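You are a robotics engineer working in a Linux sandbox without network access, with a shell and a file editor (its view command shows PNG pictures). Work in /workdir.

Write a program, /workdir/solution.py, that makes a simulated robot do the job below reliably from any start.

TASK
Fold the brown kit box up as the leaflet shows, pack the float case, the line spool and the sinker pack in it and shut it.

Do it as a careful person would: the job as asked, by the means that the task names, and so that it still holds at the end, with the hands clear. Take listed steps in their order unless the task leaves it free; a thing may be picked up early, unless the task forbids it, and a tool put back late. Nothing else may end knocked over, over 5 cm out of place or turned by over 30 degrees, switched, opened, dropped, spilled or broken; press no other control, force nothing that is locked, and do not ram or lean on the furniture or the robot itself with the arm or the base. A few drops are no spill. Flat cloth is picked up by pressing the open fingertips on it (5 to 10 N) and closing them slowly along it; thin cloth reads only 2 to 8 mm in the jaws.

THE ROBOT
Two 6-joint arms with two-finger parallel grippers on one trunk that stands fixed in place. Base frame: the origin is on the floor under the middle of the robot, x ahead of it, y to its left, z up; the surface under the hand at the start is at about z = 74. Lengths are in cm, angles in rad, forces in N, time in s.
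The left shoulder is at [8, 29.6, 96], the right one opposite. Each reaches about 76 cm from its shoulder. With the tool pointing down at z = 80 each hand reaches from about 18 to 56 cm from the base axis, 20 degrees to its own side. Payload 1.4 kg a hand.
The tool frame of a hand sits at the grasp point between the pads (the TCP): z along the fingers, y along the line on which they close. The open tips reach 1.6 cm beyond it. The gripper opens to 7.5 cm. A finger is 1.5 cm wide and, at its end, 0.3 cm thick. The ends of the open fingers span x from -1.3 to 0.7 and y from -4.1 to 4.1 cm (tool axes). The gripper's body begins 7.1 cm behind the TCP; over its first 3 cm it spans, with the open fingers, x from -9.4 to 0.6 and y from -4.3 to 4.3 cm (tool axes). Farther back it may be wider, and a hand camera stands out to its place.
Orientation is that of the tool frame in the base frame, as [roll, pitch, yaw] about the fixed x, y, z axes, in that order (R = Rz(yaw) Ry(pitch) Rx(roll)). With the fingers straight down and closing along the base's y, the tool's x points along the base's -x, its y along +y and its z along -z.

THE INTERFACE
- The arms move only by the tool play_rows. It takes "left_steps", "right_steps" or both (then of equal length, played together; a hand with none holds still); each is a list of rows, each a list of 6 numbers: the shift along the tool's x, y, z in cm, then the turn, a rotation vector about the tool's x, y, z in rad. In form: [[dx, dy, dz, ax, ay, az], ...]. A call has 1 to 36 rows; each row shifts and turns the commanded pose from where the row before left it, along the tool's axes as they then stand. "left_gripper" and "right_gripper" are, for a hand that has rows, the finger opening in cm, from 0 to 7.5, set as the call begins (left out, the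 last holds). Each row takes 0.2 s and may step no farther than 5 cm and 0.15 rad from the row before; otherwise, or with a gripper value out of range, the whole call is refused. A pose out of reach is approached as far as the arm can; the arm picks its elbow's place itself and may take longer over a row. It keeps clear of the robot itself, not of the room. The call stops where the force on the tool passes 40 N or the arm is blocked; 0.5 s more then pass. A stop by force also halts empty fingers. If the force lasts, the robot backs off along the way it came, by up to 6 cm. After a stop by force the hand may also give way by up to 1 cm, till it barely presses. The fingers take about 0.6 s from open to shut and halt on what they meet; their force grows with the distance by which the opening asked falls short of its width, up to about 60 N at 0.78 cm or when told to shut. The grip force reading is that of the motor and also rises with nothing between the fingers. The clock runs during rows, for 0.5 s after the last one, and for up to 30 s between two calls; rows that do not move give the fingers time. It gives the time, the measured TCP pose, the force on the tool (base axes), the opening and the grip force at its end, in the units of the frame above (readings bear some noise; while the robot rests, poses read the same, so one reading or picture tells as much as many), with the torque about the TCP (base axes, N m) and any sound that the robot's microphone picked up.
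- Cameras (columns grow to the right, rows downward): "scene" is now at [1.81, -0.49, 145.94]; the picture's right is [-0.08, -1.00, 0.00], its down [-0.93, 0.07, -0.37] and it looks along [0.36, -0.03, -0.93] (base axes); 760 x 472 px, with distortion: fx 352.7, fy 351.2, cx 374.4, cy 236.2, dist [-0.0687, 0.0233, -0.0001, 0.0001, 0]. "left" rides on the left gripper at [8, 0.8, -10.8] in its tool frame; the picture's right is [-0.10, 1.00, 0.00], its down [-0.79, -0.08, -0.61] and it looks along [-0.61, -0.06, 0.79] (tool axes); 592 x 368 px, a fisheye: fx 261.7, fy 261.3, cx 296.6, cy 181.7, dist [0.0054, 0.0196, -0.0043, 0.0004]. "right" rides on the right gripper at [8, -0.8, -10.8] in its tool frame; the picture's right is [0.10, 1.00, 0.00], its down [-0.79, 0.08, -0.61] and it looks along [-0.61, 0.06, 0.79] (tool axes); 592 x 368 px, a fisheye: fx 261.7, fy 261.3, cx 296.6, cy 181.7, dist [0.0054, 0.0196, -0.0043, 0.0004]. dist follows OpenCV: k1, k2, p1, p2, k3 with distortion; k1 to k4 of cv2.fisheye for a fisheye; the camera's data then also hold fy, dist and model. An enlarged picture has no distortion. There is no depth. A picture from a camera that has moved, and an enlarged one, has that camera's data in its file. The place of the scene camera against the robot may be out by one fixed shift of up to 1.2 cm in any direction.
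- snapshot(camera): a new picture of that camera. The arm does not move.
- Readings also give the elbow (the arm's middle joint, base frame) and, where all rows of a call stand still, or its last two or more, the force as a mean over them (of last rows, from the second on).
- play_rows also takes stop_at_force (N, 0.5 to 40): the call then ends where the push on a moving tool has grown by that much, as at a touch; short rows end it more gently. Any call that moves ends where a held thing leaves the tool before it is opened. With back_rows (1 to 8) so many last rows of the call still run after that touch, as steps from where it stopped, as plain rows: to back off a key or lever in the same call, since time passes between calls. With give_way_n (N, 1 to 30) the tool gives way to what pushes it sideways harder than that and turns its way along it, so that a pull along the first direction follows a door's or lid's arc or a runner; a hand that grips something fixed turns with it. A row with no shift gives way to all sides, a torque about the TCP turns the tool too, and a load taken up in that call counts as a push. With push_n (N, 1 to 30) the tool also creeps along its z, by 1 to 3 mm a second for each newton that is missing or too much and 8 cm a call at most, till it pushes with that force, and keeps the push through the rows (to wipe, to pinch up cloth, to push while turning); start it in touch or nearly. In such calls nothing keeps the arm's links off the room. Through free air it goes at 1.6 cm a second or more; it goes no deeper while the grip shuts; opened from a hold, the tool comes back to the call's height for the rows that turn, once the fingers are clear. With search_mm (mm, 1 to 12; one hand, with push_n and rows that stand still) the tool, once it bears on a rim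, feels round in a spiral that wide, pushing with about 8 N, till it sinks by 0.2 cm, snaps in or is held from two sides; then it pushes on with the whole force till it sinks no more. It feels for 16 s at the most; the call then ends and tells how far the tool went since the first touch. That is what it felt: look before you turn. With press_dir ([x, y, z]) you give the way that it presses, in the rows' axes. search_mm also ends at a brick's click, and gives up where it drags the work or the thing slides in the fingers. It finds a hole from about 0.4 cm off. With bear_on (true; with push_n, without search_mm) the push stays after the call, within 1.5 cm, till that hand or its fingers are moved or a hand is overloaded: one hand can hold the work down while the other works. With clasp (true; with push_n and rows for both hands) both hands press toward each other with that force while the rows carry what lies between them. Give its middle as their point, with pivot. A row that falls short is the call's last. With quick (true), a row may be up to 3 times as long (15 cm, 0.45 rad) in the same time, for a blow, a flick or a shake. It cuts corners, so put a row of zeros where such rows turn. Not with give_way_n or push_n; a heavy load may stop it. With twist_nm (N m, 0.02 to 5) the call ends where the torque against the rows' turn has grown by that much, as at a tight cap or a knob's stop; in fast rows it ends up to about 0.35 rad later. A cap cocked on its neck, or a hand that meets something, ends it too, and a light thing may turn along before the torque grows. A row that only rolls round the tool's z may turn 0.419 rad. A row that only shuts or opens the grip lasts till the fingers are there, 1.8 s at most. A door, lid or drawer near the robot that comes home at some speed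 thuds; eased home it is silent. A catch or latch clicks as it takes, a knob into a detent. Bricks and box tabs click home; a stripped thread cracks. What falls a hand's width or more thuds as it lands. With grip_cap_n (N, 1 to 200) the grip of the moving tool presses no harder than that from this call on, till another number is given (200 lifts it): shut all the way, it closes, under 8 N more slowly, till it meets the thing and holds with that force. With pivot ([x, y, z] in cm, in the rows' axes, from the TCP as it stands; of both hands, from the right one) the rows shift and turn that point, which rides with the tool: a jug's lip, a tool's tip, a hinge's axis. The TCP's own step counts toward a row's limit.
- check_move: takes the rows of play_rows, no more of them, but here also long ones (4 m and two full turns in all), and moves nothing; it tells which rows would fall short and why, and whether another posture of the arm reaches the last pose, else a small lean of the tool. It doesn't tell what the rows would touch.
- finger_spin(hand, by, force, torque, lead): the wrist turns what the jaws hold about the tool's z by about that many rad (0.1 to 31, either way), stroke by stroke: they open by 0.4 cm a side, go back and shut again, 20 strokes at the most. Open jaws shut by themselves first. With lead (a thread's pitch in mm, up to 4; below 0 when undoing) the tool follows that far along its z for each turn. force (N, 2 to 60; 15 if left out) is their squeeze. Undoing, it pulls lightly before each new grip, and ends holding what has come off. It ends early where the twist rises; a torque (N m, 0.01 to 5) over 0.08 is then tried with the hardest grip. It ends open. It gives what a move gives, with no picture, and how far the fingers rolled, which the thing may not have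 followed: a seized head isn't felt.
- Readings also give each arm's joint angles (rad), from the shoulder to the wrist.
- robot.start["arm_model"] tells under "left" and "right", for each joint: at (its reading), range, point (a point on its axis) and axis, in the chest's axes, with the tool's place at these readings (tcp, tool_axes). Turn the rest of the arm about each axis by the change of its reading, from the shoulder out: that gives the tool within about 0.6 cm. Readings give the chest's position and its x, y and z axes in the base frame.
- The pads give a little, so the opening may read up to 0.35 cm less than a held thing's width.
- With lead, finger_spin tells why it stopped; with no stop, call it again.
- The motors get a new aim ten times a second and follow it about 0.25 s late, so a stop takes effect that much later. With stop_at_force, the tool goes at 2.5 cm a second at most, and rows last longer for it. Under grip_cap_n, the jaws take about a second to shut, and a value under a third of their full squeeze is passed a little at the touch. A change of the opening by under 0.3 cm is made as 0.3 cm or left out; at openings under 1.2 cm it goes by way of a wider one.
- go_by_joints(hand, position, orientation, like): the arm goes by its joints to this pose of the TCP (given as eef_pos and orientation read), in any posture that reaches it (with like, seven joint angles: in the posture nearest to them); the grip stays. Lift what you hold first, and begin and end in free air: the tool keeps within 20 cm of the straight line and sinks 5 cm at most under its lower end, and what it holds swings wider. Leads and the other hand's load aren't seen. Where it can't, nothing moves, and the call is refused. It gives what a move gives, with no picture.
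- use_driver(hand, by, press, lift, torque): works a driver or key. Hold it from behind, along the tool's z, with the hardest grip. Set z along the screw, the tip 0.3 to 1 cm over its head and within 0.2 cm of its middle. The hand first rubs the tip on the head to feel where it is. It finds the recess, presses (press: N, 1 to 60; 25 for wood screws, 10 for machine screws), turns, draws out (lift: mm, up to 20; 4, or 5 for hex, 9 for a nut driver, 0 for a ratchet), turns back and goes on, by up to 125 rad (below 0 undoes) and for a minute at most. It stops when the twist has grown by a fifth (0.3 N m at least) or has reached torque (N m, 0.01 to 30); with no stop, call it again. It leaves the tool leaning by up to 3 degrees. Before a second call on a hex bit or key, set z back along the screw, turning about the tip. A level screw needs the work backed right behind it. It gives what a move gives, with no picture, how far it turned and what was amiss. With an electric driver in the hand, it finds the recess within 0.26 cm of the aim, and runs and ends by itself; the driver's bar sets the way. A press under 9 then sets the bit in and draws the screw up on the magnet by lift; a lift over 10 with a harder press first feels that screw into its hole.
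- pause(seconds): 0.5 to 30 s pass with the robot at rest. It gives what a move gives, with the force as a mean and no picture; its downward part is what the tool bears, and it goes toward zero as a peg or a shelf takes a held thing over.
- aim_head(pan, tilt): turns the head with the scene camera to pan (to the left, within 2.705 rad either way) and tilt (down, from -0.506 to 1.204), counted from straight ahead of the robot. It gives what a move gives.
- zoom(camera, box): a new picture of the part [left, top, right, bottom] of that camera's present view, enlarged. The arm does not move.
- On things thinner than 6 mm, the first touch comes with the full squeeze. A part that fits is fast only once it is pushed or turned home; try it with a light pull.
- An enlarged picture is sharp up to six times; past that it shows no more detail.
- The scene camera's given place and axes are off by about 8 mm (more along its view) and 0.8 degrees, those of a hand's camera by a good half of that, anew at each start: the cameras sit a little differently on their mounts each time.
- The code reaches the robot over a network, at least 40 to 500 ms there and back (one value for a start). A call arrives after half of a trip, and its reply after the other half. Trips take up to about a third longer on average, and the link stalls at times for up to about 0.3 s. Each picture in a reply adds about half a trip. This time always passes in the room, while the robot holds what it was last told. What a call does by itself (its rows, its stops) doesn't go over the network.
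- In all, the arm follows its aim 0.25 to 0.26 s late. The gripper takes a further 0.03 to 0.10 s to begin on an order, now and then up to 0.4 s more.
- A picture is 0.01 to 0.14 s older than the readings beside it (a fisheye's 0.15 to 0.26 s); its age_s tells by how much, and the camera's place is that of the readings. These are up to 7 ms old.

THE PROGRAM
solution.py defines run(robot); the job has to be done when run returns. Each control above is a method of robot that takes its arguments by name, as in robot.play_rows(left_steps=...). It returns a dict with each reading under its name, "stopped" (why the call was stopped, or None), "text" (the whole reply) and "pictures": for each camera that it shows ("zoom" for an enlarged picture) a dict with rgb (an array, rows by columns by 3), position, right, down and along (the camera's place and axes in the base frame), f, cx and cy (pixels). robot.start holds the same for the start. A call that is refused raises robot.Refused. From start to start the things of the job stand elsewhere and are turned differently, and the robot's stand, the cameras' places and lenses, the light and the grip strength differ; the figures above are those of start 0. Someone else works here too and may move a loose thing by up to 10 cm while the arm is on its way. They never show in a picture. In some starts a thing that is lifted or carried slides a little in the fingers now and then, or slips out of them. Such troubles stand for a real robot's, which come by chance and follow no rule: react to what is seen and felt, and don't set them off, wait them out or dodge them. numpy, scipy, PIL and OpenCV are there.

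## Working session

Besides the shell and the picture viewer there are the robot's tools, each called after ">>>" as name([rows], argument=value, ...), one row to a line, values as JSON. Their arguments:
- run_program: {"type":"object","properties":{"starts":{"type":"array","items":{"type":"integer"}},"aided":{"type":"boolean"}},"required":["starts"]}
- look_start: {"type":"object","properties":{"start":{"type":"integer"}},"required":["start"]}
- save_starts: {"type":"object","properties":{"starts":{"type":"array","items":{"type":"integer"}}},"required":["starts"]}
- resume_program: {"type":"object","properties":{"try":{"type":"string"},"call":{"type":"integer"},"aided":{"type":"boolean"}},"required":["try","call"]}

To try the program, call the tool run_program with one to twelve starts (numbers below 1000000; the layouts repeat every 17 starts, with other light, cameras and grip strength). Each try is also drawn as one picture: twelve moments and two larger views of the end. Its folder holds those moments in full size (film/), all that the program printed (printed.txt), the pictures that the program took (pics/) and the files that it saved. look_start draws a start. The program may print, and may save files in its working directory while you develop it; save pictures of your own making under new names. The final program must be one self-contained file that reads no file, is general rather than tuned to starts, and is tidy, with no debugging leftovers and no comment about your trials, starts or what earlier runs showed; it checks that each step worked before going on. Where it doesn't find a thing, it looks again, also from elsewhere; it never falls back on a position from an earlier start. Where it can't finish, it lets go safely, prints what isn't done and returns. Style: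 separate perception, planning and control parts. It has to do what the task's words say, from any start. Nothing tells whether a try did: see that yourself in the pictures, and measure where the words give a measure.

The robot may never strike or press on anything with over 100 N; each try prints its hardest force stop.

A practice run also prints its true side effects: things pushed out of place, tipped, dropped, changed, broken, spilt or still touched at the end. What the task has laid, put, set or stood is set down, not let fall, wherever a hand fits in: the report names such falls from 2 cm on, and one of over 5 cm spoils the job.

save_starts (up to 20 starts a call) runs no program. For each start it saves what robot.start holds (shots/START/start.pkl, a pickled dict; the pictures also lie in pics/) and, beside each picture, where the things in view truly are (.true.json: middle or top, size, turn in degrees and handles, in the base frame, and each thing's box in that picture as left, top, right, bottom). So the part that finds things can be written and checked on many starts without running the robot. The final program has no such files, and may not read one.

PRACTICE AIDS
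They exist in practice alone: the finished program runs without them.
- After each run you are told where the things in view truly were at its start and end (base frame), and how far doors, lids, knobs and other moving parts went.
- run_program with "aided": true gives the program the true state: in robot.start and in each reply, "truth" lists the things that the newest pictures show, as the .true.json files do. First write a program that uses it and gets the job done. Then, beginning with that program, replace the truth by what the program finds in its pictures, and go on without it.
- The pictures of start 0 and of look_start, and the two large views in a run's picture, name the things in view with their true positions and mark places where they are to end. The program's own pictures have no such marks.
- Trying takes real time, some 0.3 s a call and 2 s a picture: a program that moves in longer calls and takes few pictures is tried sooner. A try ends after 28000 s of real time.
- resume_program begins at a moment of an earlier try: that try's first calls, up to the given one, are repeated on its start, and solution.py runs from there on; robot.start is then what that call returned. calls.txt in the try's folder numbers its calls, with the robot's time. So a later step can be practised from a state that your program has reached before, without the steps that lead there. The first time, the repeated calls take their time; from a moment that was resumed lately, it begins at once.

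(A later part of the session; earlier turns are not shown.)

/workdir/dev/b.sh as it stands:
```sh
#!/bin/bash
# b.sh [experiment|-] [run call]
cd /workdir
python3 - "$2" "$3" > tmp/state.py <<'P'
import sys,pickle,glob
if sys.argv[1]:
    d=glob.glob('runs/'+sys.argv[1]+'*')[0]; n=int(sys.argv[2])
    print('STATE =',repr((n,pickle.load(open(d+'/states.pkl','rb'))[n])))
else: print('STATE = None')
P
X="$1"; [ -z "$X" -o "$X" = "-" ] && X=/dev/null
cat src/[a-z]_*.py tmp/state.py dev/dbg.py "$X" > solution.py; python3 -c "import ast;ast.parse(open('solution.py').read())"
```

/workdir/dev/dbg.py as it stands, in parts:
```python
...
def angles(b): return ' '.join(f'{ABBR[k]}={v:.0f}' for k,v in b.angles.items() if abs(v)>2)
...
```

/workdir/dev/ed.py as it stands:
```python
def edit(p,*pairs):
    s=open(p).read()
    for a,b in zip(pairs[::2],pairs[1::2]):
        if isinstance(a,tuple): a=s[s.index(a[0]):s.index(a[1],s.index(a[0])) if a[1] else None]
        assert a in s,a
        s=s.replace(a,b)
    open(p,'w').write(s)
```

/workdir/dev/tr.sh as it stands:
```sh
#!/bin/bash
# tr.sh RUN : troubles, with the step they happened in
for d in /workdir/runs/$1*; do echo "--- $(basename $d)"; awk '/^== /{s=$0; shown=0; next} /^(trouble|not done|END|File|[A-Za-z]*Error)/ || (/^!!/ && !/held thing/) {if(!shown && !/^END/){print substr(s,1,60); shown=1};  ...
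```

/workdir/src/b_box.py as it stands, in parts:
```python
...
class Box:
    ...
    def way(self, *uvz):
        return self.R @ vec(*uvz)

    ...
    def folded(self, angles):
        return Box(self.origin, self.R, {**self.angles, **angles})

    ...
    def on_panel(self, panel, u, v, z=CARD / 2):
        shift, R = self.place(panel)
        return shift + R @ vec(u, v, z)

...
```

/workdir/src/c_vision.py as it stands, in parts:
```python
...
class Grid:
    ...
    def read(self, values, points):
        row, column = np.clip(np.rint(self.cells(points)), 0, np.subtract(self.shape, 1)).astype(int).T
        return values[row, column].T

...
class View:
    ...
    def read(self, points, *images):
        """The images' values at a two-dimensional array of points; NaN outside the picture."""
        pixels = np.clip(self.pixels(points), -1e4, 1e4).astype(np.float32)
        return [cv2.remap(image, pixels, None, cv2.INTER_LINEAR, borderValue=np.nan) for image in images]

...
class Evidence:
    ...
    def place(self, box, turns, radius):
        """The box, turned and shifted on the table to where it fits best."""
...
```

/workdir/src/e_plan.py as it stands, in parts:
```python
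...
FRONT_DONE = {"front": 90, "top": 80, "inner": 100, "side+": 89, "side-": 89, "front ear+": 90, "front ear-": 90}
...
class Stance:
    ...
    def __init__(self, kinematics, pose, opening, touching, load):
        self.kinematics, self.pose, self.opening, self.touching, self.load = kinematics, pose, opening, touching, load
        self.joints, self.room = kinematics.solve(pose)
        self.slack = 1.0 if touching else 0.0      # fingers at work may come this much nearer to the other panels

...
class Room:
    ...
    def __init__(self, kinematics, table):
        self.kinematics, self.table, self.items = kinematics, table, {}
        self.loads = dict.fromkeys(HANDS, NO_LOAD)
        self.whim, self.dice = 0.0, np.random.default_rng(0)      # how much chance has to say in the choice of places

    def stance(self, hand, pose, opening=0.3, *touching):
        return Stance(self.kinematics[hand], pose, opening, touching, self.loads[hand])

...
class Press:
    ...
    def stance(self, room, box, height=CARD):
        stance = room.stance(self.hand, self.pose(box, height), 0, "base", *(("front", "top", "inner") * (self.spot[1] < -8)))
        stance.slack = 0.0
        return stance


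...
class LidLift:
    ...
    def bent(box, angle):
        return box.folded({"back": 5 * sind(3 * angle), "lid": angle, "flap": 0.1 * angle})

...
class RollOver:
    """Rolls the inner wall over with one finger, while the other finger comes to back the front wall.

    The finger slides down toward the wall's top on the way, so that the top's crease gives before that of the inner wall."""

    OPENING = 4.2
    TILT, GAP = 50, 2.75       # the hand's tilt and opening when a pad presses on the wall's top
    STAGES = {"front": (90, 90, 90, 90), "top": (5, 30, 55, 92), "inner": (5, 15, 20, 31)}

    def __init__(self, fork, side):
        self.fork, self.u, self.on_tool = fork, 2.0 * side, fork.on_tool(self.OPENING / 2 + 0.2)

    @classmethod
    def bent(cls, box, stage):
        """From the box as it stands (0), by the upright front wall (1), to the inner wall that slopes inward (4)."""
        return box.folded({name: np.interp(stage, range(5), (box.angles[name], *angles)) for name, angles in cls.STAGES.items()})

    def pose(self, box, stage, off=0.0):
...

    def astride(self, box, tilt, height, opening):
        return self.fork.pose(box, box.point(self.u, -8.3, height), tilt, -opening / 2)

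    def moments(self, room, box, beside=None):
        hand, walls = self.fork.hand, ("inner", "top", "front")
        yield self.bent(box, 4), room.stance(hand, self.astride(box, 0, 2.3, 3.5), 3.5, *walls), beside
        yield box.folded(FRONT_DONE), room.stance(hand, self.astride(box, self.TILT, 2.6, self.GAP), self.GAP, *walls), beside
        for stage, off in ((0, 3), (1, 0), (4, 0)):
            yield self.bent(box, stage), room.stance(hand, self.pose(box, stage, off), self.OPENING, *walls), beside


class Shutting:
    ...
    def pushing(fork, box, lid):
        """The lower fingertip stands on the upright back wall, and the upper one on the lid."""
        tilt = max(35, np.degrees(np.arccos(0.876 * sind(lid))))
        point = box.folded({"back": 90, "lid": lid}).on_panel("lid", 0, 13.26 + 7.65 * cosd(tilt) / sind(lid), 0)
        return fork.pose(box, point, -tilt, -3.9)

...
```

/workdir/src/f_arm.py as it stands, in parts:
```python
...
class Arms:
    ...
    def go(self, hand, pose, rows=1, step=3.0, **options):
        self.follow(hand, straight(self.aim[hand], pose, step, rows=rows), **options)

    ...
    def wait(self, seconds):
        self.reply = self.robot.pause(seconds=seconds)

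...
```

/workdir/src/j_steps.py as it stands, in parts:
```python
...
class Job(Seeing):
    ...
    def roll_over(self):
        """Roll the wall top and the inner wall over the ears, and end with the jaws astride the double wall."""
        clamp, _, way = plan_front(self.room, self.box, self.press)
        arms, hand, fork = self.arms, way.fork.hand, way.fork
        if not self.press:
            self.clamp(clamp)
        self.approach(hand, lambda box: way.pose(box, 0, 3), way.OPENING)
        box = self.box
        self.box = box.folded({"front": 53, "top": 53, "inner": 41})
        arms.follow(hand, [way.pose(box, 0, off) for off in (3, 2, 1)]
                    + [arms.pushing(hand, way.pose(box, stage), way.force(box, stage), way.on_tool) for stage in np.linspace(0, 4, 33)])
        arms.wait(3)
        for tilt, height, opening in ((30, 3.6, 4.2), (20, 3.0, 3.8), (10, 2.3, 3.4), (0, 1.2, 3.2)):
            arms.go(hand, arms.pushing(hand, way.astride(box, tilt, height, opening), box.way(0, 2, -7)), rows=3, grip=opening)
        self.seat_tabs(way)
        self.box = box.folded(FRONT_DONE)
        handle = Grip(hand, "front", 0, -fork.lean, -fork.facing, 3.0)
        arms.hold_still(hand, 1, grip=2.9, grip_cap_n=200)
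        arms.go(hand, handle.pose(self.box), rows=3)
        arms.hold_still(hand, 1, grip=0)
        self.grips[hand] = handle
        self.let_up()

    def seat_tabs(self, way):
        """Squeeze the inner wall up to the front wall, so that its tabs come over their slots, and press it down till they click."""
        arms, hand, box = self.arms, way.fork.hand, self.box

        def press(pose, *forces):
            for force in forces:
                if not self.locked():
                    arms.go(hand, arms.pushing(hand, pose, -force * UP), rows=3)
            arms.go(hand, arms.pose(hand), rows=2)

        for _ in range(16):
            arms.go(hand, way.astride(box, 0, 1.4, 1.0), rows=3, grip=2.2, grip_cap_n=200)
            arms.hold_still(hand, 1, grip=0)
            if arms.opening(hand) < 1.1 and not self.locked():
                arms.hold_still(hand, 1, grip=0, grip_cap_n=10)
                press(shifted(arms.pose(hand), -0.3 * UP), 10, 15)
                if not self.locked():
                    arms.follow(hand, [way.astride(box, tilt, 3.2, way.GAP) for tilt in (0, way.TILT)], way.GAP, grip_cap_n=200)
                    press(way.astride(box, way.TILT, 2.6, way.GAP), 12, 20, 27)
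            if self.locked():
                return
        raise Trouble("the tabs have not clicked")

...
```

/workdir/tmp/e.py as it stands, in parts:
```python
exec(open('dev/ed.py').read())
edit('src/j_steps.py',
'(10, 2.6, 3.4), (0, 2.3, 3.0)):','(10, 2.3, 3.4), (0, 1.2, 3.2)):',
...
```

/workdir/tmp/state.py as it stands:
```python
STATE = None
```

```bash
cd /workdir && cp -r src old/src_068 2>/dev/null; python3 - <<'P'
exec(open('dev/ed.py').read())
edit('src/e_plan.py',
('    """Rolls the inner wall over with one finger, while','    def __init__(self, fork, side):'),
'''    """Rolls the inner wall over with one finger, while the other finger comes to back the front wall.

    The jaws then narrow, so that the finger bears near the wall's top and the top's crease gives before that of the inner wall."""

    OPENING, NARROW = 4.2, 2.2
    TILT, GAP = 50, 2.75       # the hand's tilt and opening when a pad presses on the wall's top
    STAGES = {"front": (90, 90, 90), "top": (5, 30, 58), "inner": (5, 15, 30)}

''',
('''        """From the box as it stands (0), by the upright''','    def astride(self'),
'''        """From the box as it stands (0), by the upright front wall (1), to the level inner wall (3)."""
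        return box.folded({name: np.interp(stage, range(4), (box.angles[name], *angles)) for name, angles in cls.STAGES.items()})

    def pose(self, box, stage, off=0.0):
        point = self.bent(box, stage).on_panel("inner", self.u, -17.0, -off)
        return self.fork.pose(box, point, np.interp(stage, (1, 3), (45, 30)), self.OPENING / 2 + 0.2)

    def force(self, box, stage):
        normal = self.bent(box, stage).place("inner")[1][:, 2]
        return np.interp(stage, range(4), (0.5, 4, 8, 8)) * normal + box.way(0, np.interp(stage, (2, 3), (0, 3)), 0)

''',
'yield self.bent(box, 4), room.stance(hand, self.astride(box, 0, 2.3, 3.5), 3.5, *walls), beside',
'yield box.folded(FRONT_DONE), room.stance(hand, self.astride(box, 0, 2.3, 3.5), 3.5, *walls), beside',
'for stage, off in ((0, 3), (1, 0), (4, 0)):','for stage, off in ((0, 3), (1, 0), (3, 0)):')
edit('src/j_steps.py',
('''np.linspace(0, 4, 33)])''','        self.seat_tabs(way)'),
'''np.linspace(0, 3, 25)])

        def bear(tilt, height, opening, force):
            arms.go(hand, arms.pushing(hand, way.astride(box, tilt, height, opening), box.way(0, 3, -force)), rows=3, grip=opening)

        for height, opening, force in ((3.9, 3.6, 9), (4.1, 2.9, 11), (4.4, way.NARROW, 13), (4.0, way.NARROW, 18), (3.7, way.NARROW, 24)):
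            bear(30, height, opening, force)
        arms.wait(5)
        for tilt, height in ((20, 3.3), (10, 2.7), (0, 2.0)):
            bear(tilt, height, 2.6, 9)
''',
'arms.go(hand, way.astride(box, 0, 1.4, 1.0), rows=3, grip=2.2, grip_cap_n=200)','arms.go(hand, way.astride(box, 0, 2.0, 1.0), rows=3, grip=2.2, grip_cap_n=200)')
P
cat dev/x11.py; grep -H "^== 10" runs/067*/log.txt runs/068*/log.txt | cut -c6-60; dev/b.sh dev/x11.py 068_start13 197
```

```text
STOP_AT=11
067_start2/log.txt:== 10 lock the inner wall #209 410s 
067_start3/log.txt:== 10 lock the inner wall #196 358s 
067_start4/log.txt:== 10 lock the inner wall #196 397s 
067_start5/log.txt:== 10 lock the inner wall #196 449s 
067_start6/log.txt:== 10 lock the inner wall #197 363s 
067_start7/log.txt:== 10 lock the inner wall #219 427s 
068_start10/log.txt:== 10 lock the inner wall #195 370s
068_start11/log.txt:== 10 lock the inner wall #197 390s
068_start13/log.txt:== 10 lock the inner wall #197 411s
068_start16/log.txt:== 10 lock the inner wall #219 471s
068_start8/log.txt:== 10 lock the inner wall #196 356s 
068_start9/log.txt:== 10 lock the inner wall #254 431s 
```

>>> resume_program(try="068_start13", call=197, aided=true)

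```text
start 13: the program ran to its end; ended at 461 s after 28 calls; force stops 0; side effects: kit box front is still touched; kit box inner is still touched; picture: runs/069_start13/film.png
truly, at the start (base frame, cm): brown kit box middle [45.9, 1.1, 74.1], turned 159.0 degrees; float case middle [41.4, 36.8, 74.9], turned -12.0 degrees; brown kit box inside top [45.8, 0.9, 74.3], turned 159.0 degrees; line spool middle [54.8, 35.1, 74.8], turned -105.0 degrees; sinker pack middle [47.2, -31.4, 74.9], turned -85.0 degrees; brown kit box lid flap middle [35.0, -27.6, 74.1], turned to 0.0 degrees (shut 90.0, open 0.0); brown kit box right front ear middle [39.2, 15.1, 74.1], turned to -0.0 degrees (shut 90.0, open 0.0); brown kit box right side middle [35.4, 5.1, 74.1], turned to 0.0 degrees (shut 90.0, open 0.0); brown kit box inner wall middle [51.7, 16.5, 74.1], turned to -0.0 degrees (shut 90.0, open 0.0); brown kit box wall top middle [50.7, 13.8, 74.1], turned to -0.0 degrees (shut 90.0, open 0.0); brown kit box front wall middle [49.7, 11.1, 74.1], turned to -0.0 degrees (shut 90.0, open 0.0); brown kit box lid middle [38.4, -18.5, 74.1], turned to 0.0 degrees (shut 90.0, open 0.0); brown kit box right lid wing middle [28.8, -15.1, 74.1], turned to 0.0 degrees (shut 90.0, open 0.0); brown kit box left lid wing middle [47.8, -22.4, 74.1], turned to 0.0 degrees (shut 90.0, open 0.0); brown kit box right back ear middle [31.6, -4.9, 74.1], turned to 0.0 degrees (shut 90.0, open 0.0); yellow core pin middle [46.0, -70.9, 75.5], turned -90.0 degrees
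truly, at the end (base frame, cm): brown kit box middle [35.7, 2.7, 74.2], turned 179.0 degrees; float case middle [41.4, 36.8, 74.9], turned -12.0 degrees; brown kit box inside top [35.7, 2.5, 74.3], turned 179.0 degrees; line spool middle [54.8, 35.1, 74.8], turned -105.0 degrees; sinker pack middle [47.2, -31.4, 74.9], turned -85.0 degrees; brown kit box inner wall middle [35.8, 10.2, 76.9], turned to 100.6 degrees (shut 90.0, open 0.0); brown kit box front wall middle [35.8, 10.9, 76.7], turned to 90.1 degrees (shut 90.0, open 0.0); brown kit box wall top middle [35.8, 10.5, 79.3], turned to 79.9 degrees (shut 90.0, open 0.0); brown kit box right front ear middle [30.1, 10.6, 76.6], turned to 89.7 degrees (shut 90.0, open 0.0); brown kit box right back ear middle [29.9, -5.0, 76.6], turned to 92.0 degrees (shut 90.0, open 0.0); brown kit box left front ear middle [41.6, 10.5, 76.8], turned to 89.7 degrees (shut 90.0, open 0.0); brown kit box right side middle [27.1, 2.8, 76.7], turned to 91.5 degrees (shut 90.0, open 0.0); brown kit box left side middle [44.4, 2.6, 76.7], turned to 88.8 degrees (shut 90.0, open 0.0); brown kit box back wall middle [35.6, -8.0, 74.2], turned to 0.0 degrees (shut 90.0, open 0.0); brown kit box right lid wing middle [25.4, -18.2, 76.2], turned to 1.3 degrees (shut 90.0, open 0.0); brown kit box left back ear middle [41.5, -5.1, 76.8], turned to 91.7 degrees (shut 90.0, open 0.0)
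truly, parts that move: brown kit box lid flap turns from 90 (shut) to 0 (open) degrees: 0 at the start, 0 to 39.3 on the way, 20.1 at the end; brown kit box right front ear turns from 90 (shut) to 0 (open) degrees: -0 at the start, -7.7 to 143.5 on the way, 89.7 at the end; brown kit box right side turns from 90 (shut) to 0 (open) degrees: 0 at the start, 0 to 139.9 on the way, 91.5 at the end; brown kit box inner wall turns from 90 (shut) to 0 (open) degrees: -0 at the start, -0 to 108.6 on the way, 100.6 at the end; brown kit box wall top turns from 90 (shut) to 0 (open) degrees: -0 at the start, -0.1 to 97.4 on the way, 79.9 at the end; brown kit box front wall turns from 90 (shut) to 0 (open) degrees: -0 at the start, -1.2 to 90.4 on the way, 90.1 at the end; brown kit box lid turns from 90 (shut) to 0 (open) degrees: 0 at the start, 0 to 50.4 on the way, 14.3 at the end; brown kit box right lid wing turns from 90 (shut) to 0 (open) degrees: 0 at the start, 0 to 5.2 on the way, 1.3 at the end
```

```bash
cd /workdir && cut -c1-130 runs/069_start13/log.txt
```

```text
== 10 lock the inner wall #198 0s (35.6,2.8,179) F=50 T=1 I=1 L=14 fl=20 s+=92 w+=1 fe+=88 be+=92 s-=83 fe-=85 be-=92 B[35.6 2.7]1
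  #199 415s l8[1.9 -18.0 3.5] F[-1 0 0] w4.3/0 
 look #201 mis0 err [0.2 0.1 -0.0][-0 -0 -0] fl+6 fe+-4 | prior [-0.0 -0.0 0.0][0 0 -0] fe+-4
  #202 423s l28[2.1 -6.4 4.9] F[-1 2 -6] w4.3/3 F=90 T=66 I=14 fe+=90 s-=85 fe-=98 B[35.6 2.7]179
  #203 424s l3[2.1 -6.7 4.7] F[-0 3 -7] w3.6/4 T=67 I=20 fe-=97
  #204 426s l3[2.1 -7.1 4.5] F[1 2 -7] w3.0/5 T=69 I=27 s-=86 fe-=96
  #205 427s l3[2.1 -7.4 4.4] F[1 1 -9] w2.3/10 T=71 I=41 fe-=94
  #206 428s l3[2.2 -7.4 4.1] F[-1 3 -16] w2.3/7 T=72 I=46 s-=87
  #207 430s l3[2.2 -7.3 2.9] F[-0 -0 -0] w2.2/7 F=88 T=91 I=61 s-=89 fe-=90 B[35.7 2.8]179
!! 207 stopped in row 3 (left hand): the held thing left the tool; the commanded pose is now the measured one [-0 0 0] [1 1 0]
  #208 432s r5[9.4 3.2 2.4] F[-1 1 -22] w0.2/52  B[35.7 2.8]180
  #209 433s l2[2.3 -7.7 2.1] F[1 -4 -14] w2.3/7 T=97
  #211 441s l3[2.3 -7.2 2.5] F[-0 -1 -2] w2.6/1 T=96 I=52
  #212 442s l3[2.4 -7.0 1.9] F[-1 2 -4] w2.6/2 I=56
  #213 444s l3[2.4 -7.0 0.9] F[-2 3 -4] w2.6/2 T=97 I=62
  #214 446s l3[2.3 -7.5 1.1] F[1 -2 4] w2.2/5 T=87 I=77
  #215 447s l1[2.4 -8.0 1.2] F[-0 -0 4] w0.8/51 F=90 T=72 I=109 B[35.7 2.7]180
  #216 448s l1[2.4 -7.9 1.2] F[1 -0 5] w0.9/14 
  #217 450s l3[2.3 -8.0 0.9] F[0 -0 -10] w0.9/14 T=73 I=107
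  #218 451s l3[2.3 -8.0 0.7] F[-1 0 -13] w0.9/10 T=79 I=101
  #219 453s l2[2.4 -7.9 1.0] F[-2 1 -1] w0.9/11  heard: click, click
  #220 454s l1[2.4 -8.0 0.8] F[-0 0 0] w2.9/0 I=99
  #221 455s l3[0.6 -8.0 1.9] F[-1 0 -1] w2.9/0 
  #222 457s l1[0.5 -8.0 1.8] F[-0 -0 -0] w0.9/52 I=100
  #223 458s r3[8.9 2.6 3.0] F[1 -0 -1] w0.2/52 
  #224 459s r1[9.5 3.2 2.8] F[1 0 1] w4.0/0 
  #225 461s r3[9.7 6.8 5.7] F[2 1 1] w4.0/0 
== 11 fold the back wall #225 461s (35.4,2.6,179) F=90 T=80 I=101 L=14 fl=20 s+=92 w+=1 fe+=90 be+=92 s-=89 fe-=90 be-=92 B[35.7 2
Traceback (most recent call last):
File "solution.py", line 2601, in run
File "solution.py", line 2457, in run
File "solution.py", line 2586, in attempt
SystemError: stop

END 225 461s cpu 1 F=90 T=80 I=101 L=14 fl=20 s+=92 w+=1 fe+=90 be+=92 s-=89 fe-=90 be-=92 B[35.7 2.7]180
```

```bash
cd /workdir && dev/b.sh - && echo built
```

```text
built
```

>>> run_program(starts=[0,3,4,8,12,14,15], aided=true)

```text
start 0: the program ran to its end; ended at 783 s after 400 calls; force stops 0; side effects: none; picture: runs/070_start0/film.png
truly, at the start (base frame, cm): brown kit box middle [31.6, 10.2, 74.1], turned -153.0 degrees; float case middle [36.0, 37.2, 74.9], turned -15.0 degrees; brown kit box inside top [31.7, 10.1, 74.3], turned -153.0 degrees; line spool middle [48.9, 38.9, 74.8], turned -88.0 degrees; sinker pack middle [33.6, -32.0, 74.9], turned -76.0 degrees; brown kit box right back ear middle [26.4, -4.3, 74.1], turned to 0.0 degrees (shut 90.0, open 0.0); brown kit box right side middle [21.6, 5.2, 74.1], turned to -0.0 degrees (shut 90.0, open 0.0); brown kit box back wall middle [36.4, 0.6, 74.1], turned to -0.0 degrees (shut 90.0, open 0.0); brown kit box right lid wing middle [32.1, -13.3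, 74.1], turned to 0.0 degrees (shut 90.0, open 0.0); brown kit box left front ear middle [36.9, 24.9, 74.1], turned to -0.0 degrees (shut 90.0, open 0.0); brown kit box wall top middle [25.6, 22.4, 74.1], turned to -0.0 degrees (shut 90.0, open 0.0); brown kit box front wall middle [26.8, 19.8, 74.1], turned to -0.0 degrees (shut 90.0, open 0.0); brown kit box inner wall middle [24.3, 24.9, 74.1], turned to -0.0 degrees (shut 90.0, open 0.0); brown kit box lid middle [41.0, -8.5, 74.1], turned to 0.0 degrees (shut 90.0, open 0.0); brown kit box left side middle [41.7, 15.2, 74.1], turned to 0.0 degrees (shut 90.0, open 0.0); brown kit box right front ear middle [16.8, 14.8, 74.1], turned to -0.0 degrees (shut 90.0, open 0.0)
truly, at the end (base frame, cm): brown kit box middle [39.0, 3.3, 74.1], turned 179.0 degrees; yellow core pin middle [36.0, -70.9, 75.5], turned -90.0 degrees; brown kit box wall top middle [39.1, 11.2, 79.3], turned to 79.3 degrees (shut 90.0, open 0.0); brown kit box front wall middle [39.1, 11.5, 76.7], turned to 89.6 degrees (shut 90.0, open 0.0); brown kit box inner wall middle [39.1, 10.8, 76.9], turned to 99.7 degrees (shut 90.0, open 0.0); brown kit box lid flap middle [39.1, 10.3, 76.7], turned to 86.0 degrees (shut 90.0, open 0.0); blue core pin middle [36.0, -75.3, 75.5], turned -90.0 degrees; teal t-shirt middle [62.9, -36.9, 77.8], its own corners (two of the hem, then the upper outer ends) [[72.6, -33.7, 74.7], [63.3, -33.4, 74.5], [56.0, -29.7, 74.8], [66.3, -46.4, 74.5]], the middle of its top edge [53.4, -40.9, 75.5], 23% lying open
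truly, parts that move: brown kit box right back ear turns from 90 (shut) to 0 (open) degrees: 0 at the start, -7.1 to 155 on the way, 90.8 at the end; brown kit box right side turns from 90 (shut) to 0 (open) degrees: -0 at the start, -0 to 139.5 on the way, 91.1 at the end; brown kit box back wall turns from 90 (shut) to 0 (open) degrees: -0 at the start, -2.3 to 90.6 on the way, 87.7 at the end; brown kit box right lid wing turns from 90 (shut) to 0 (open) degrees: 0 at the start, 0 to 156.6 on the way, 92.9 at the end; brown kit box left front ear turns from 90 (shut) to 0 (open) degrees: -0 at the start, -12.7 to 143.8 on the way, 89.6 at the end; brown kit box wall top turns from 90 (shut) to 0 (open) degrees: -0 at the start, -0.1 to 92.9 on the way, 79.3 at the end; brown kit box front wall turns from 90 (shut) to 0 (open) degrees: -0 at the start, -1.3 to 90.5 on the way, 89.6 at the end; brown kit box inner wall turns from 90 (shut) to 0 (open) degrees: -0 at the start, -0 to 107.9 on the way, 99.7 at the end

start 3: the program ran to its end; ended at 857 s after 522 calls; force stops 0; side effects: none; picture: runs/070_start3/film.png
truly, at the start (base frame, cm): brown kit box middle [42.4, -0.3, 74.1], turned 169.0 degrees; float case middle [44.1, 27.2, 74.9], turned 6.0 degrees; brown kit box inside top [42.4, -0.4, 74.3], turned 169.0 degrees; line spool middle [57.7, 24.4, 74.8], turned -103.0 degrees; sinker pack middle [47.7, -41.4, 74.9], turned -96.0 degrees; brown kit box right back ear middle [29.3, -8.5, 74.1], turned to 0.0 degrees (shut 90.0, open 0.0); brown kit box back wall middle [40.3, -10.8, 74.1], turned to -0.0 degrees (shut 90.0, open 0.0); brown kit box right lid wing middle [28.2, -19.1, 74.1], turned to 0.0 degrees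 (shut 90.0, open 0.0); brown kit box right side middle [31.4, 2.0, 74.1], turned to 0.0 degrees (shut 90.0, open 0.0); brown kit box lid middle [38.2, -20.8, 74.1], turned to 0.0 degrees (shut 90.0, open 0.0); brown kit box left back ear middle [51.3, -13.0, 74.1], turned to 0.0 degrees (shut 90.0, open 0.0); brown kit box left lid wing middle [48.1, -23.1, 74.1], turned to 0.0 degrees (shut 90.0, open 0.0); brown kit box lid flap middle [36.3, -30.3, 74.1], turned to 0.0 degrees (shut 90.0, open 0.0); brown kit box left side middle [53.4, -2.5, 74.1], turned to 0.0 degrees (shut 90.0, open 0.0); brown kit box right front ear middle [33.6, 12.5, 74.1], turned to -0.0 degrees (shut 90.0, open 0.0); brown kit box front wall middle [44.5, 10.2, 74.1], turned to -0.0 degrees (shut 90.0, open 0.0)
truly, at the end (base frame, cm): brown kit box middle [39.3, -1.0, 74.1], turned 179.0 degrees; brown kit box right back ear middle [33.4, -8.7, 76.7], turned to 89.6 degrees (shut 90.0, open 0.0); brown kit box back wall middle [39.2, -9.2, 76.7], turned to 87.7 degrees (shut 90.0, open 0.0); brown kit box wall top middle [39.4, 6.9, 79.3], turned to 78.6 degrees (shut 90.0, open 0.0); brown kit box front wall middle [39.4, 7.2, 76.7], turned to 89.6 degrees (shut 90.0, open 0.0); brown kit box inner wall middle [39.4, 6.5, 76.9], turned to 100.4 degrees (shut 90.0, open 0.0)
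truly, parts that move: brown kit box right back ear turns from 90 (shut) to 0 (open) degrees: 0 at the start, -6.7 to 155.4 on the way, 89.6 at the end; brown kit box back wall turns from 90 (shut) to 0 (open) degrees: -0 at the start, -2.5 to 90.6 on the way, 87.7 at the end; brown kit box right lid wing turns from 90 (shut) to 0 (open) degrees: 0 at the start, 0 to 157.4 on the way, 93 at the end; brown kit box right side turns from 90 (shut) to 0 (open) degrees: 0 at the start, 0 to 139.2 on the way, 90.2 at the end; brown kit box lid turns from 90 (shut) to 0 (open) degrees: 0 at the start, 0 to 94 on the way, 94 at the end; brown kit box left back ear turns from 90 (shut) to 0 (open) degrees: 0 at the start, -11.7 to 155.5 on the way, 89.7 at the end; brown kit box left lid wing turns from 90 (shut) to 0 (open) degrees: 0 at the start, -0.3 to 156 on the way, 92.2 at the end; brown kit box lid flap turns from 90 (shut) to 0 (open) degrees: 0 at the start, -20.6 to 123.1 on the way, 85.8 at the end

start 4: the program ran to its end; ended at 793 s after 409 calls; force stops 0; side effects: none; picture: runs/070_start4/film.png
truly, at the start (base frame, cm): brown kit box middle [51.6, 6.1, 74.1], turned -171.0 degrees; float case middle [54.2, 30.9, 74.9], turned -3.0 degrees; brown kit box inside top [51.6, 5.9, 74.3], turned -171.0 degrees; line spool middle [65.9, 33.4, 74.8], turned -83.0 degrees; sinker pack middle [55.4, -36.6, 74.9], turned -61.0 degrees; brown kit box right back ear middle [42.3, -6.3, 74.1], turned to 0.0 degrees (shut 90.0, open 0.0); brown kit box right side middle [40.5, 4.3, 74.1], turned to 0.0 degrees (shut 90.0, open 0.0); brown kit box right lid wing middle [45.0, -16.5, 74.1], turned to 0.0 degrees (shut 90.0, open 0.0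); brown kit box right front ear middle [38.8, 14.9, 74.1], turned to -0.0 degrees (shut 90.0, open 0.0); brown kit box back wall middle [53.3, -4.5, 74.1], turned to -0.0 degrees (shut 90.0, open 0.0); brown kit box lid middle [55.0, -14.6, 74.1], turned to 0.0 degrees (shut 90.0, open 0.0); brown kit box front wall middle [49.9, 16.7, 74.1], turned to -0.0 degrees (shut 90.0, open 0.0); brown kit box wall top middle [49.4, 19.5, 74.1], turned to -0.0 degrees (shut 90.0, open 0.0); brown kit box lid flap middle [56.6, -24.2, 74.1], turned to 0.0 degrees (shut 90.0, open 0.0); brown kit box inner wall middle [48.9, 22.3, 74.1], turned to -0.0 degrees (shut 90.0, open 0.0); brown kit box left back ear middle [64.4, -2.7, 74.1], turned to 0.0 degrees (shut 90.0, open 0.0)
truly, at the end (base frame, cm): brown kit box middle [44.2, 0.2, 74.1], turned 180.0 degrees; brown kit box wall top middle [44.2, 8.1, 79.3], turned to 78.9 degrees (shut 90.0, open 0.0)
truly, parts that move: brown kit box right back ear turns from 90 (shut) to 0 (open) degrees: 0 at the start, -6.7 to 154.8 on the way, 90.5 at the end; brown kit box right side turns from 90 (shut) to 0 (open) degrees: 0 at the start, 0 to 139 on the way, 91.3 at the end; brown kit box right lid wing turns from 90 (shut) to 0 (open) degrees: 0 at the start, 0 to 155.4 on the way, 92.1 at the end; brown kit box right front ear turns from 90 (shut) to 0 (open) degrees: -0 at the start, -6.5 to 143.4 on the way, 89.6 at the end; brown kit box back wall turns from 90 (shut) to 0 (open) degrees: -0 at the start, -2.3 to 90.5 on the way, 87.7 at the end; brown kit box lid turns from 90 (shut) to 0 (open) degrees: 0 at the start, 0 to 93.9 on the way, 93.9 at the end; brown kit box front wall turns from 90 (shut) to 0 (open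) degrees: -0 at the start, -0.6 to 90.5 on the way, 89.6 at the end; brown kit box wall top turns from 90 (shut) to 0 (open) degrees: -0 at the start, -0 to 97.3 on the way, 78.9 at the end

start 8: the program ran to its end; ended at 667 s after 395 calls; force stops 0; side effects: none; picture: runs/070_start8/film.png
truly, at the start (base frame, cm): brown kit box middle [51.2, 12.1, 74.1], turned -168.0 degrees; float case middle [49.0, 35.9, 74.9], turned 14.0 degrees; brown kit box inside top [51.2, 12.0, 74.3], turned -168.0 degrees; line spool middle [61.7, 38.6, 74.8], turned -75.0 degrees; sinker pack middle [51.8, -31.8, 74.9], turned -78.0 degrees; brown kit box right back ear middle [42.4, -0.6, 74.1], turned to 0.0 degrees (shut 90.0, open 0.0); brown kit box right side middle [40.2, 9.9, 74.1], turned to 0.0 degrees (shut 90.0, open 0.0); brown kit box right lid wing middle [45.5, -10.7, 74.1], turned to 0.0 degrees (shut 90.0, open 0.0); brown kit box right front ear middle [38.1, 20.4, 74.1], turned to -0.0 degrees (shut 90.0, open 0.0); brown kit box back wall middle [53.3, 1.6, 74.1], turned to -0.0 degrees (shut 90.0, open 0.0); brown kit box lid middle [55.4, -8.4, 74.1], turned to 0.0 degrees (shut 90.0, open 0.0); brown kit box lid flap middle [57.4, -17.9, 74.1], turned to 0.0 degrees (shut 90.0, open 0.0); brown kit box front wall middle [49.0, 22.6, 74.1], turned to -0.0 degrees (shut 90.0, open 0.0); brown kit box wall top middle [48.5, 25.5, 74.1], turned to -0.0 degrees (shut 90.0, open 0.0); brown kit box inner wall middle [47.9, 28.3, 74.1], turned to -0.0 degrees (shut 90.0, open 0.0); brown kit box left back ear middle [64.3, 3.9, 74.1], turned to 0.0 degrees (shut 90.0, open 0.0)
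truly, at the end (base frame, cm): brown kit box middle [39.3, -3.5, 74.1], turned -180.0 degrees; brown kit box right back ear middle [33.5, -11.4, 76.6], turned to 89.9 degrees (shut 90.0, open 0.0); brown kit box back wall middle [39.3, -11.8, 76.7], turned to 87.7 degrees (shut 90.0, open 0.0); yellow core pin middle [51.0, -70.9, 75.5], turned -90.0 degrees
truly, parts that move: brown kit box right back ear turns from 90 (shut) to 0 (open) degrees: 0 at the start, -6.2 to 155.2 on the way, 89.9 at the end; brown kit box right side turns from 90 (shut) to 0 (open) degrees: 0 at the start, 0 to 138.7 on the way, 91.3 at the end; brown kit box right lid wing turns from 90 (shut) to 0 (open) degrees: 0 at the start, 0 to 157.7 on the way, 93.2 at the end; brown kit box right front ear turns from 90 (shut) to 0 (open) degrees: -0 at the start, -6.1 to 143.6 on the way, 89.6 at the end; brown kit box back wall turns from 90 (shut) to 0 (open) degrees: -0 at the start, -2.1 to 90.5 on the way, 87.7 at the end; brown kit box lid turns from 90 (shut) to 0 (open) degrees: 0 at the start, 0 to 93.7 on the way, 93.7 at the end; brown kit box lid flap turns from 90 (shut) to 0 (open) degrees: 0 at the start, -20.6 to 123.5 on the way, 86.1 at the end; brown kit box front wall turns from 90 (shut) to 0 (open) degrees: -0 at the start, -1.5 to 90.5 on the way, 89.5 at the end

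start 12: the program ran to its end; ended at 782 s after 405 calls; force stops 0; side effects: none; picture: runs/070_start12/film.png
truly, at the start (base frame, cm): brown kit box middle [34.9, -3.6, 74.1], turned 180.0 degrees; float case middle [29.1, 26.4, 74.9], turned -36.0 degrees; brown kit box inside top [34.9, -3.8, 74.3], turned 180.0 degrees; line spool middle [47.8, 24.2, 74.8], turned -56.0 degrees; sinker pack middle [33.8, -42.4, 74.9], turned -78.0 degrees; brown kit box inner wall middle [35.0, 12.9, 74.1], turned to -0.0 degrees (shut 90.0, open 0.0); brown kit box wall top middle [35.0, 10.0, 74.1], turned to -0.0 degrees (shut 90.0, open 0.0); brown kit box front wall middle [34.9, 7.1, 74.1], turned to -0.0 degrees (shut 90.0, open 0.0); brown kit box right front ear middle [23.7, 7.2, 74.1], turned to -0.0 degrees (shut 90.0, open 0.0); brown kit box right back ear middle [23.7, -14.2, 74.1], turned to 0.0 degrees (shut 90.0, open 0.0); brown kit box right side middle [23.7, -3.6, 74.1], turned to 0.0 degrees (shut 90.0, open 0.0); brown kit box left front ear middle [46.1, 7.1, 74.1], turned to -0.0 degrees (shut 90.0, open 0.0); brown kit box back wall middle [34.9, -14.3, 74.1], turned to -0.0 degrees (shut 90.0, open 0.0); brown kit box right lid wing middle [24.7, -24.8, 74.1], turned to 0.0 degrees (shut 90.0, open 0.0); brown kit box left side middle [46.1, -3.6, 74.1], turned to 0.0 degrees (shut 90.0, open 0.0); brown kit box lid middle [34.9, -24.5, 74.1], turned to 0.0 degrees (shut 90.0, open 0.0)
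truly, at the end (base frame, cm): brown kit box middle [38.8, 2.6, 74.1], turned 178.0 degrees; brown kit box wall top middle [39.1, 10.5, 79.3], turned to 80.8 degrees (shut 90.0, open 0.0); brown kit box front wall middle [39.1, 10.8, 76.7], turned to 89.5 degrees (shut 90.0, open 0.0); brown kit box inner wall middle [39.1, 10.1, 76.8], turned to 98.3 degrees (shut 90.0, open 0.0); brown kit box lid flap middle [39.1, 9.6, 76.7], turned to 85.7 degrees (shut 90.0, open 0.0); teal t-shirt middle [62.4, -43.2, 77.7], its own corners (two of the hem, then the upper outer ends) [[72.3, -40.7, 74.7], [63.1, -39.7, 74.5], [56.0, -35.6, 74.8], [65.1, -53.0, 74.5]], the middle of its top edge [52.6, -46.5, 75.5], 23% lying open
truly, parts that move: brown kit box inner wall turns from 90 (shut) to 0 (open) degrees: -0 at the start, -0.1 to 108.1 on the way, 98.3 at the end; brown kit box wall top turns from 90 (shut) to 0 (open) degrees: -0 at the start, -0.1 to 97.2 on the way, 80.8 at the end; brown kit box front wall turns from 90 (shut) to 0 (open) degrees: -0 at the start, -1.1 to 90.5 on the way, 89.5 at the end; brown kit box right front ear turns from 90 (shut) to 0 (open) degrees: -0 at the start, -6.7 to 143.2 on the way, 89.6 at the end; brown kit box right back ear turns from 90 (shut) to 0 (open) degrees: 0 at the start, -6.8 to 156.1 on the way, 89.6 at the end; brown kit box right side turns from 90 (shut) to 0 (open) degrees: 0 at the start, 0 to 139.1 on the way, 90.8 at the end; brown kit box left front ear turns from 90 (shut) to 0 (open) degrees: -0 at the start, -11.6 to 143.1 on the way, 89.6 at the end; brown kit box back wall turns from 90 (shut) to 0 (open) degrees: -0 at the start, -2.3 to 90.6 on the way, 87.7 at the end

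start 14: the program ran to its end; ended at 258 s after 153 calls; force stops 0; side effects: none; picture: runs/070_start14/film.png
truly, at the start (base frame, cm): brown kit box middle [37.2, 13.1, 74.1], turned 149.0 degrees; float case middle [28.5, 46.6, 74.9], turned -23.0 degrees; brown kit box inside top [37.2, 13.0, 74.3], turned 149.0 degrees; line spool middle [48.3, 46.6, 74.8], turned -92.0 degrees; sinker pack middle [35.5, -22.8, 74.9], turned -106.0 degrees; brown kit box back wall middle [31.7, 3.9, 74.1], turned to -0.0 degrees (shut 90.0, open 0.0); brown kit box lid middle [26.5, -4.8, 74.1], turned to 0.0 degrees (shut 90.0, open 0.0); brown kit box right lid wing middle [17.6, 0.1, 74.1], turned to 0.0 degrees (shut 90.0, open 0.0); brown kit box right back ear middle [22.2, 9.7, 74.1], turned to 0.0 degrees (shut 90.0, open 0.0); brown kit box right front ear middle [33.1, 28.1, 74.1], turned to -0.0 degrees (shut 90.0, open 0.0); brown kit box left lid wing middle [35.1, -10.3, 74.1], turned to 0.0 degrees (shut 90.0, open 0.0); brown kit box left back ear middle [41.4, -1.8, 74.1], turned to 0.0 degrees (shut 90.0, open 0.0); brown kit box lid flap middle [21.5, -13.2, 74.1], turned to 0.0 degrees (shut 90.0, open 0.0); brown kit box right side middle [27.6, 18.9, 74.1], turned to 0.0 degrees (shut 90.0, open 0.0); brown kit box left side middle [46.9, 7.4, 74.1], turned to -0.0 degrees (shut 90.0, open 0.0); brown kit box wall top middle [44.2, 24.8, 74.1], turned to -0.0 degrees (shut 90.0, open 0.0)
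truly, at the end (base frame, cm): brown kit box middle [27.7, 9.6, 74.2], turned 178.0 degrees; float case middle [28.5, 46.6, 74.9], turned -23.0 degrees; brown kit box inside top [27.7, 9.4, 74.3], turned 178.0 degrees; line spool middle [48.3, 46.6, 74.8], turned -92.0 degrees; sinker pack middle [31.1, -30.5, 74.9], turned -105.0 degrees; brown kit box inner wall middle [28.2, 26.0, 74.1], turned to -0.0 degrees (shut 90.0, open 0.0); brown kit box wall top middle [28.1, 23.2, 74.1], turned to 0.0 degrees (shut 90.0, open 0.0); yellow core pin middle [36.0, -60.9, 75.5], turned -90.0 degrees; brown kit box lid flap middle [26.7, -21.1, 74.2], turned to -0.0 degrees (shut 90.0, open 0.0); brown kit box front wall middle [28.0, 20.3, 74.2], turned to -0.0 degrees (shut 90.0, open 0.0); brown kit box right front ear middle [16.8, 20.7, 74.2], turned to 0.0 degrees (shut 90.0, open 0.0); blue core pin middle [36.0, -65.3, 75.5], turned -90.0 degrees; brown kit box left front ear middle [39.2, 20.0, 74.2], turned to 0.0 degrees (shut 90.0, open 0.0); red core pin middle [36.0, -69.7, 75.4], turned -90.0 degrees; pin board middle [40.7, -65.3, 75.0], turned -90.0 degrees; brown kit box lid middle [27.0, -11.3, 74.2], turned to 0.0 degrees (shut 90.0, open 0.0)
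truly, parts that move: brown kit box back wall turns from 90 (shut) to 0 (open) degrees: -0 at the start, -0 to -0 on the way, -0 at the end; brown kit box lid turns from 90 (shut) to 0 (open) degrees: 0 at the start, 0 to 0 on the way, 0 at the end; brown kit box right lid wing turns from 90 (shut) to 0 (open) degrees: 0 at the start, 0 to 0 on the way, 0 at the end; brown kit box right back ear turns from 90 (shut) to 0 (open) degrees: 0 at the start, 0 to 0 on the way, 0 at the end; brown kit box right front ear turns from 90 (shut) to 0 (open) degrees: -0 at the start, -0 to -0 on the way, 0 at the end; brown kit box left lid wing turns from 90 (shut) to 0 (open) degrees: 0 at the start, 0 to 0 on the way, 0 at the end; brown kit box left back ear turns from 90 (shut) to 0 (open) degrees: 0 at the start, 0 to 0 on the way, 0 at the end; brown kit box lid flap turns from 90 (shut) to 0 (open) degrees: 0 at the start, 0 to 0 on the way, -0 at the end

start 15: the program ran to its end; ended at 736 s after 398 calls; force stops 0; side effects: none; picture: runs/070_start15/film.png
truly, at the start (base frame, cm): brown kit box middle [45.2, -8.1, 74.1], turned -11.0 degrees; float case middle [40.7, 35.2, 74.9], turned -9.0 degrees; brown kit box inside top [45.3, -8.0, 74.3], turned -11.0 degrees; line spool middle [57.0, 37.2, 74.8], turned -108.0 degrees; sinker pack middle [45.0, -32.9, 74.9], turned -81.0 degrees; brown kit box left side middle [34.2, -6.0, 74.1], turned to -0.0 degrees (shut 90.0, open 0.0); brown kit box left lid wing middle [39.3, 14.7, 74.1], turned to 0.0 degrees (shut 90.0, open 0.0); brown kit box left front ear middle [32.2, -16.6, 74.1], turned to -0.0 degrees (shut 90.0, open 0.0); brown kit box left back ear middle [36.3,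 4.5, 74.1], turned to 0.0 degrees (shut 90.0, open 0.0); brown kit box lid middle [49.2, 12.4, 74.1], turned to 0.0 degrees (shut 90.0, open 0.0); brown kit box front wall middle [43.2, -18.7, 74.1], turned to -0.0 degrees (shut 90.0, open 0.0); brown kit box lid flap middle [51.0, 22.0, 74.1], turned to 0.0 degrees (shut 90.0, open 0.0); brown kit box wall top middle [42.7, -21.5, 74.1], turned to -0.0 degrees (shut 90.0, open 0.0); brown kit box back wall middle [47.3, 2.4, 74.1], turned to -0.0 degrees (shut 90.0, open 0.0); brown kit box inner wall middle [42.1, -24.3, 74.1], turned to -0.0 degrees (shut 90.0, open 0.0); brown kit box right side middle [56.2, -10.3, 74.1], turned to -0.0 degrees (shut 90.0, open 0.0)
truly, at the end (base frame, cm): brown kit box wall top middle [38.9, -10.9, 79.3], turned to 80.2 degrees (shut 90.0, open 0.0); brown kit box front wall middle [38.9, -11.2, 76.7], turned to 89.5 degrees (shut 90.0, open 0.0); brown kit box inner wall middle [38.9, -10.5, 76.9], turned to 98.9 degrees (shut 90.0, open 0.0); brown kit box lid flap middle [38.9, -10.0, 76.7], turned to 86.0 degrees (shut 90.0, open 0.0); yellow core pin middle [46.0, -70.9, 75.5], turned -90.0 degrees
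truly, parts that move: brown kit box left side turns from 90 (shut) to 0 (open) degrees: -0 at the start, -0 to 139.6 on the way, 91.3 at the end; brown kit box left lid wing turns from 90 (shut) to 0 (open) degrees: 0 at the start, 0 to 157.1 on the way, 93 at the end; brown kit box left front ear turns from 90 (shut) to 0 (open) degrees: -0 at the start, -7.1 to 143.5 on the way, 89.6 at the end; brown kit box left back ear turns from 90 (shut) to 0 (open) degrees: 0 at the start, -7.4 to 154.9 on the way, 89.8 at the end; brown kit box lid turns from 90 (shut) to 0 (open) degrees: 0 at the start, 0 to 93.8 on the way, 93.8 at the end; brown kit box front wall turns from 90 (shut) to 0 (open) degrees: -0 at the start, -0.5 to 90.5 on the way, 89.5 at the end; brown kit box lid flap turns from 90 (shut) to 0 (open) degrees: 0 at the start, -20.5 to 125.4 on the way, 86 at the end; brown kit box wall top turns from 90 (shut) to 0 (open) degrees: -0 at the start, -0 to 97.2 on the way, 80.2 at the end
```

```bash
cd /workdir; dev/tr.sh 070; for d in runs/070*; do awk '/^== 10/{a=substr($7,2)} /^== 11/{print FILENAME, substr($7,2)-a}' $d/log.txt; done; awk '/^== 2/{p=1} p' runs/070_start14/log.txt | cut -c1-120 | head -40
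```

```text
--- 070_start0
   END 400 782s cpu 31 F=90 T=79 I=100 B=87 L=94 fl=86 s+=91 w+=93 fe+=90 be+=91 s-=90 w-=93 fe-=90 be-=90 B[39.0 3.3]179
--- 070_start12
== 19 shut the lid #348 688s (38.9,2.9,180) F=90 T=81 I=98 B
   !! 353 stopped in row 4 (right hand): the arm was blocked; the commanded pose is now the measured one [0 -0 1] [-1 0 1]
   trouble: stopped in row 4 (right hand): the arm was blocked; the commanded pose is now the measured one
   END 405 782s cpu 30 F=90 T=81 I=98 B=89 L=93 fl=86 s+=91 w+=94 fe+=90 be+=90 s-=90 w-=95 fe-=90 be-=90 B[38.8 2.6]178
--- 070_start14
== 1 make room for folding #42 86s (37.1,13.1,149)  B[37.2 1
   trouble: the right hand does not hold the sinker pack
== 2 fold side wall +1 #54 107s (37.2,13.1,149)  B[37.2 13.1
   trouble: no way to lift the lid
   trouble: no way to lift the lid
   trouble: no way to lift the lid
   trouble: no way to lift the lid
   not done: fold side wall +1; fold side wall -1; fold front ear+; fold front ear-; set the box down; fold back ear+; fold back ear-; fold the front wall; lock the inner wa
   END 153 258s cpu 19  B[27.6 9.6]178
--- 070_start15
== 16 pack the float case #301 577s (38.9,-3.0,0) F=90 T=80 
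   trouble: the left hand does not hold the float case
   END 398 736s cpu 34 F=90 T=80 I=99 B=87 L=94 fl=86 s+=90 w+=94 fe+=90 be+=90 s-=91 w-=93 fe-=90 be-=90 B[38.9 -3.0]0
--- 070_start3
   END 522 857s cpu 35 F=90 T=79 I=100 B=88 L=94 fl=86 s+=90 w+=93 fe+=90 be+=90 s-=90 w-=92 fe-=90 be-=90 B[39.3 -1.0]179
--- 070_start4
   END 409 793s cpu 28 F=90 T=79 I=100 B=88 L=94 fl=86 s+=91 w+=92 fe+=90 be+=90 s-=90 w-=94 fe-=90 be-=90 B[44.2 0.2]180
--- 070_start8
   END 395 666s cpu 30 F=90 T=80 I=100 B=88 L=94 fl=86 s+=91 w+=93 fe+=90 be+=90 s-=90 w-=93 fe-=90 be-=90 B[39.3 -3.6]180
runs/070_start0/log.txt 27
runs/070_start12/log.txt 31
runs/070_start15/log.txt 31
runs/070_start3/log.txt 160
runs/070_start4/log.txt 45
runs/070_start8/log.txt 29
== 2 fold side wall +1 #54 107s (37.2,13.1,149)  B[37.2 13.1]149
  #55 113s l10[5.0 -20.8 4.1] F[-1 -0 -0] w0.0/34  B[37.3 13.1]149
 look #58 mis0 err [-0.0 0.2 0.0][-0 -0 0] I-5 B-4 L+5 w++5 | prior [0.0 0.1 0.0][0 0 0] I-4 L+5 w
  #59 121s l26[5.6 -19.4 -0.1] F[1 -0 0] w0.0/35  B[34.7 8.6]154
  #60 122s l4[6.0 -20.2 4.0] F[1 -0 1] w0.0/35 
 look #63 mis0 err [0.0 0.1 0.0][-0 -0 0] I-4 L+4 w++5 | prior [0.5 0.3 0.0][0 0 2] I-4 L+5 w
  #64 130s l25[-15.2 -9.9 4.0] F[-4 1 1] w0.0/34  B[34.6 8.6]154
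 look #67 mis3 err [0.0 0.1 -0.0][0 0 0] I-4 B-4 L+5 w++5 | prior [0.0 0.1 0.0][0 0 0] I-4 L+4 w
  #68 138s l26[-13.8 -10.5 -0.1] F[3 -0 -2] w0.0/34  B[28.9 10.1]166
  #69 139s l4[-14.0 -11.2 3.8] F[1 -1 1] w0.0/34  B[28.8 10.1]167
 look #72 mis0 err [0.1 0.0 -0.0][-0 0 0] B-4 L+5 w++5 | prior [0.2 -0.3 0.0][0 0 4] I-4 L+4 
  #73 144s r12[-4.5 34.9 4.3] F[-0 -0 0] w0.0/27 
 look #76 mis0 err [0.3 0.2 0.0][0 0 0] L+4 w++5 | prior [0.1 0.0 0.0][0 0 0] B-4 L+4 w
  #77 152s r26[-4.7 33.3 0.3] F[-2 -2 -4] w0.0/27  B[29.0 13.6]171
  #78 154s r4[-4.6 34.0 4.4] F[-0 -0 0] w0.0/28 
 look #81 mis0 err [0.2 0.2 0.0][0 0 0] I-4 L+4 w++5 | prior [0.1 -0.2 0.0][0 0 0] B-4 L+4 
  #82 161s l23[5.8 -20.6 4.1] F[1 -1 -0] w0.0/35  B[29.0 13.6]170
 look #85 mis0 err [0.3 0.1 0.0][-0 -0 0] I-4 fl-4 w++5 | prior [0.2 0.2 0.0][0 0 0] I-4 L+4 w
  #86 168s l26[5.9 -19.2 0.2] F[1 1 -6] w0.0/35  B[28.7 10.5]173
  #87 170s l4[6.9 -19.4 4.2] F[-0 0 2] w0.0/35 
 look #90 mis0 err [0.2 0.1 0.0][-0 -0 0] I-4 L+5 w++5 | prior [0.7 0.8 0.0][0 0 2] I-4 L+4 w
trouble: no way to lift the lid
  #91 172s l1[6.9 -19.5 4.2] F[1 -0 1] w0.0/35 
  #92 174s l4[4.6 -19.1 8.1] F[-0 0 1] w0.0/35 
  #93 175s r1[-3.3 31.2 4.4] F[-0 -0 0] w0.0/27 
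  #94 176s r3[-5.7 29.6 7.9] F[-1 -1 -0] w0.0/27 
  #95 179s l8[8.5 -30.6 24.4] F[0 -0 1] w0.0/35 
  #96 182s r12[-1.9 52.6 24.4] F[-0 1 1] w0.0/27 
 look #99 mis2 err [0.1 0.0 -0.0][-0 -0 0] B-4 L+4 w++6 | prior [0.3 0.1 0.0][0 0 0] I-4 w++5
  item #100 float  0.70 True [28.2 46.7] 336 true [28.5 46.6 74.9] -23.0
  item #100 line s 0.82 True [48.1 46.6] 0 true [48.3 46.6 74.8] -92.0
  item #100 sinker 0.84 True [31.1 -30.6] 75 true [31.1 -30.5 74.9] -105.0
trouble: no way to lift the lid
 look #103 mis2 err [0.1 0.1 -0.0][-0 -0 0] L+4 w++7 | prior [0.1 0.0 0.0][0 0 0] w++6
  item #104 float  0.70 True [28.2 46.6] 336 true [28.5 46.6 74.9] -23.0
  item #104 line s 0.82 True [48.2 46.7] 0 true [48.3 46.6 74.8] -92.0
  item #104 sinker 0.85 True [31.1 -30.6] 75 true [31.1 -30.5 74.9] -105.0
  #105 189s r9[-4.6 34.5 4.1] F[-1 0 0] w0.0/28 
 look #108 mis2 err [0.3 0.0 -0.0][-0 -0 0] L+4 w++7 | prior [0.1 0.0 0.0][0 0 0] L+4 w++7
  #109 197s r26[-4.9 33.2 0.0] F[-0 1 -4] w0.0/28  B[28.5 13.6]177
```

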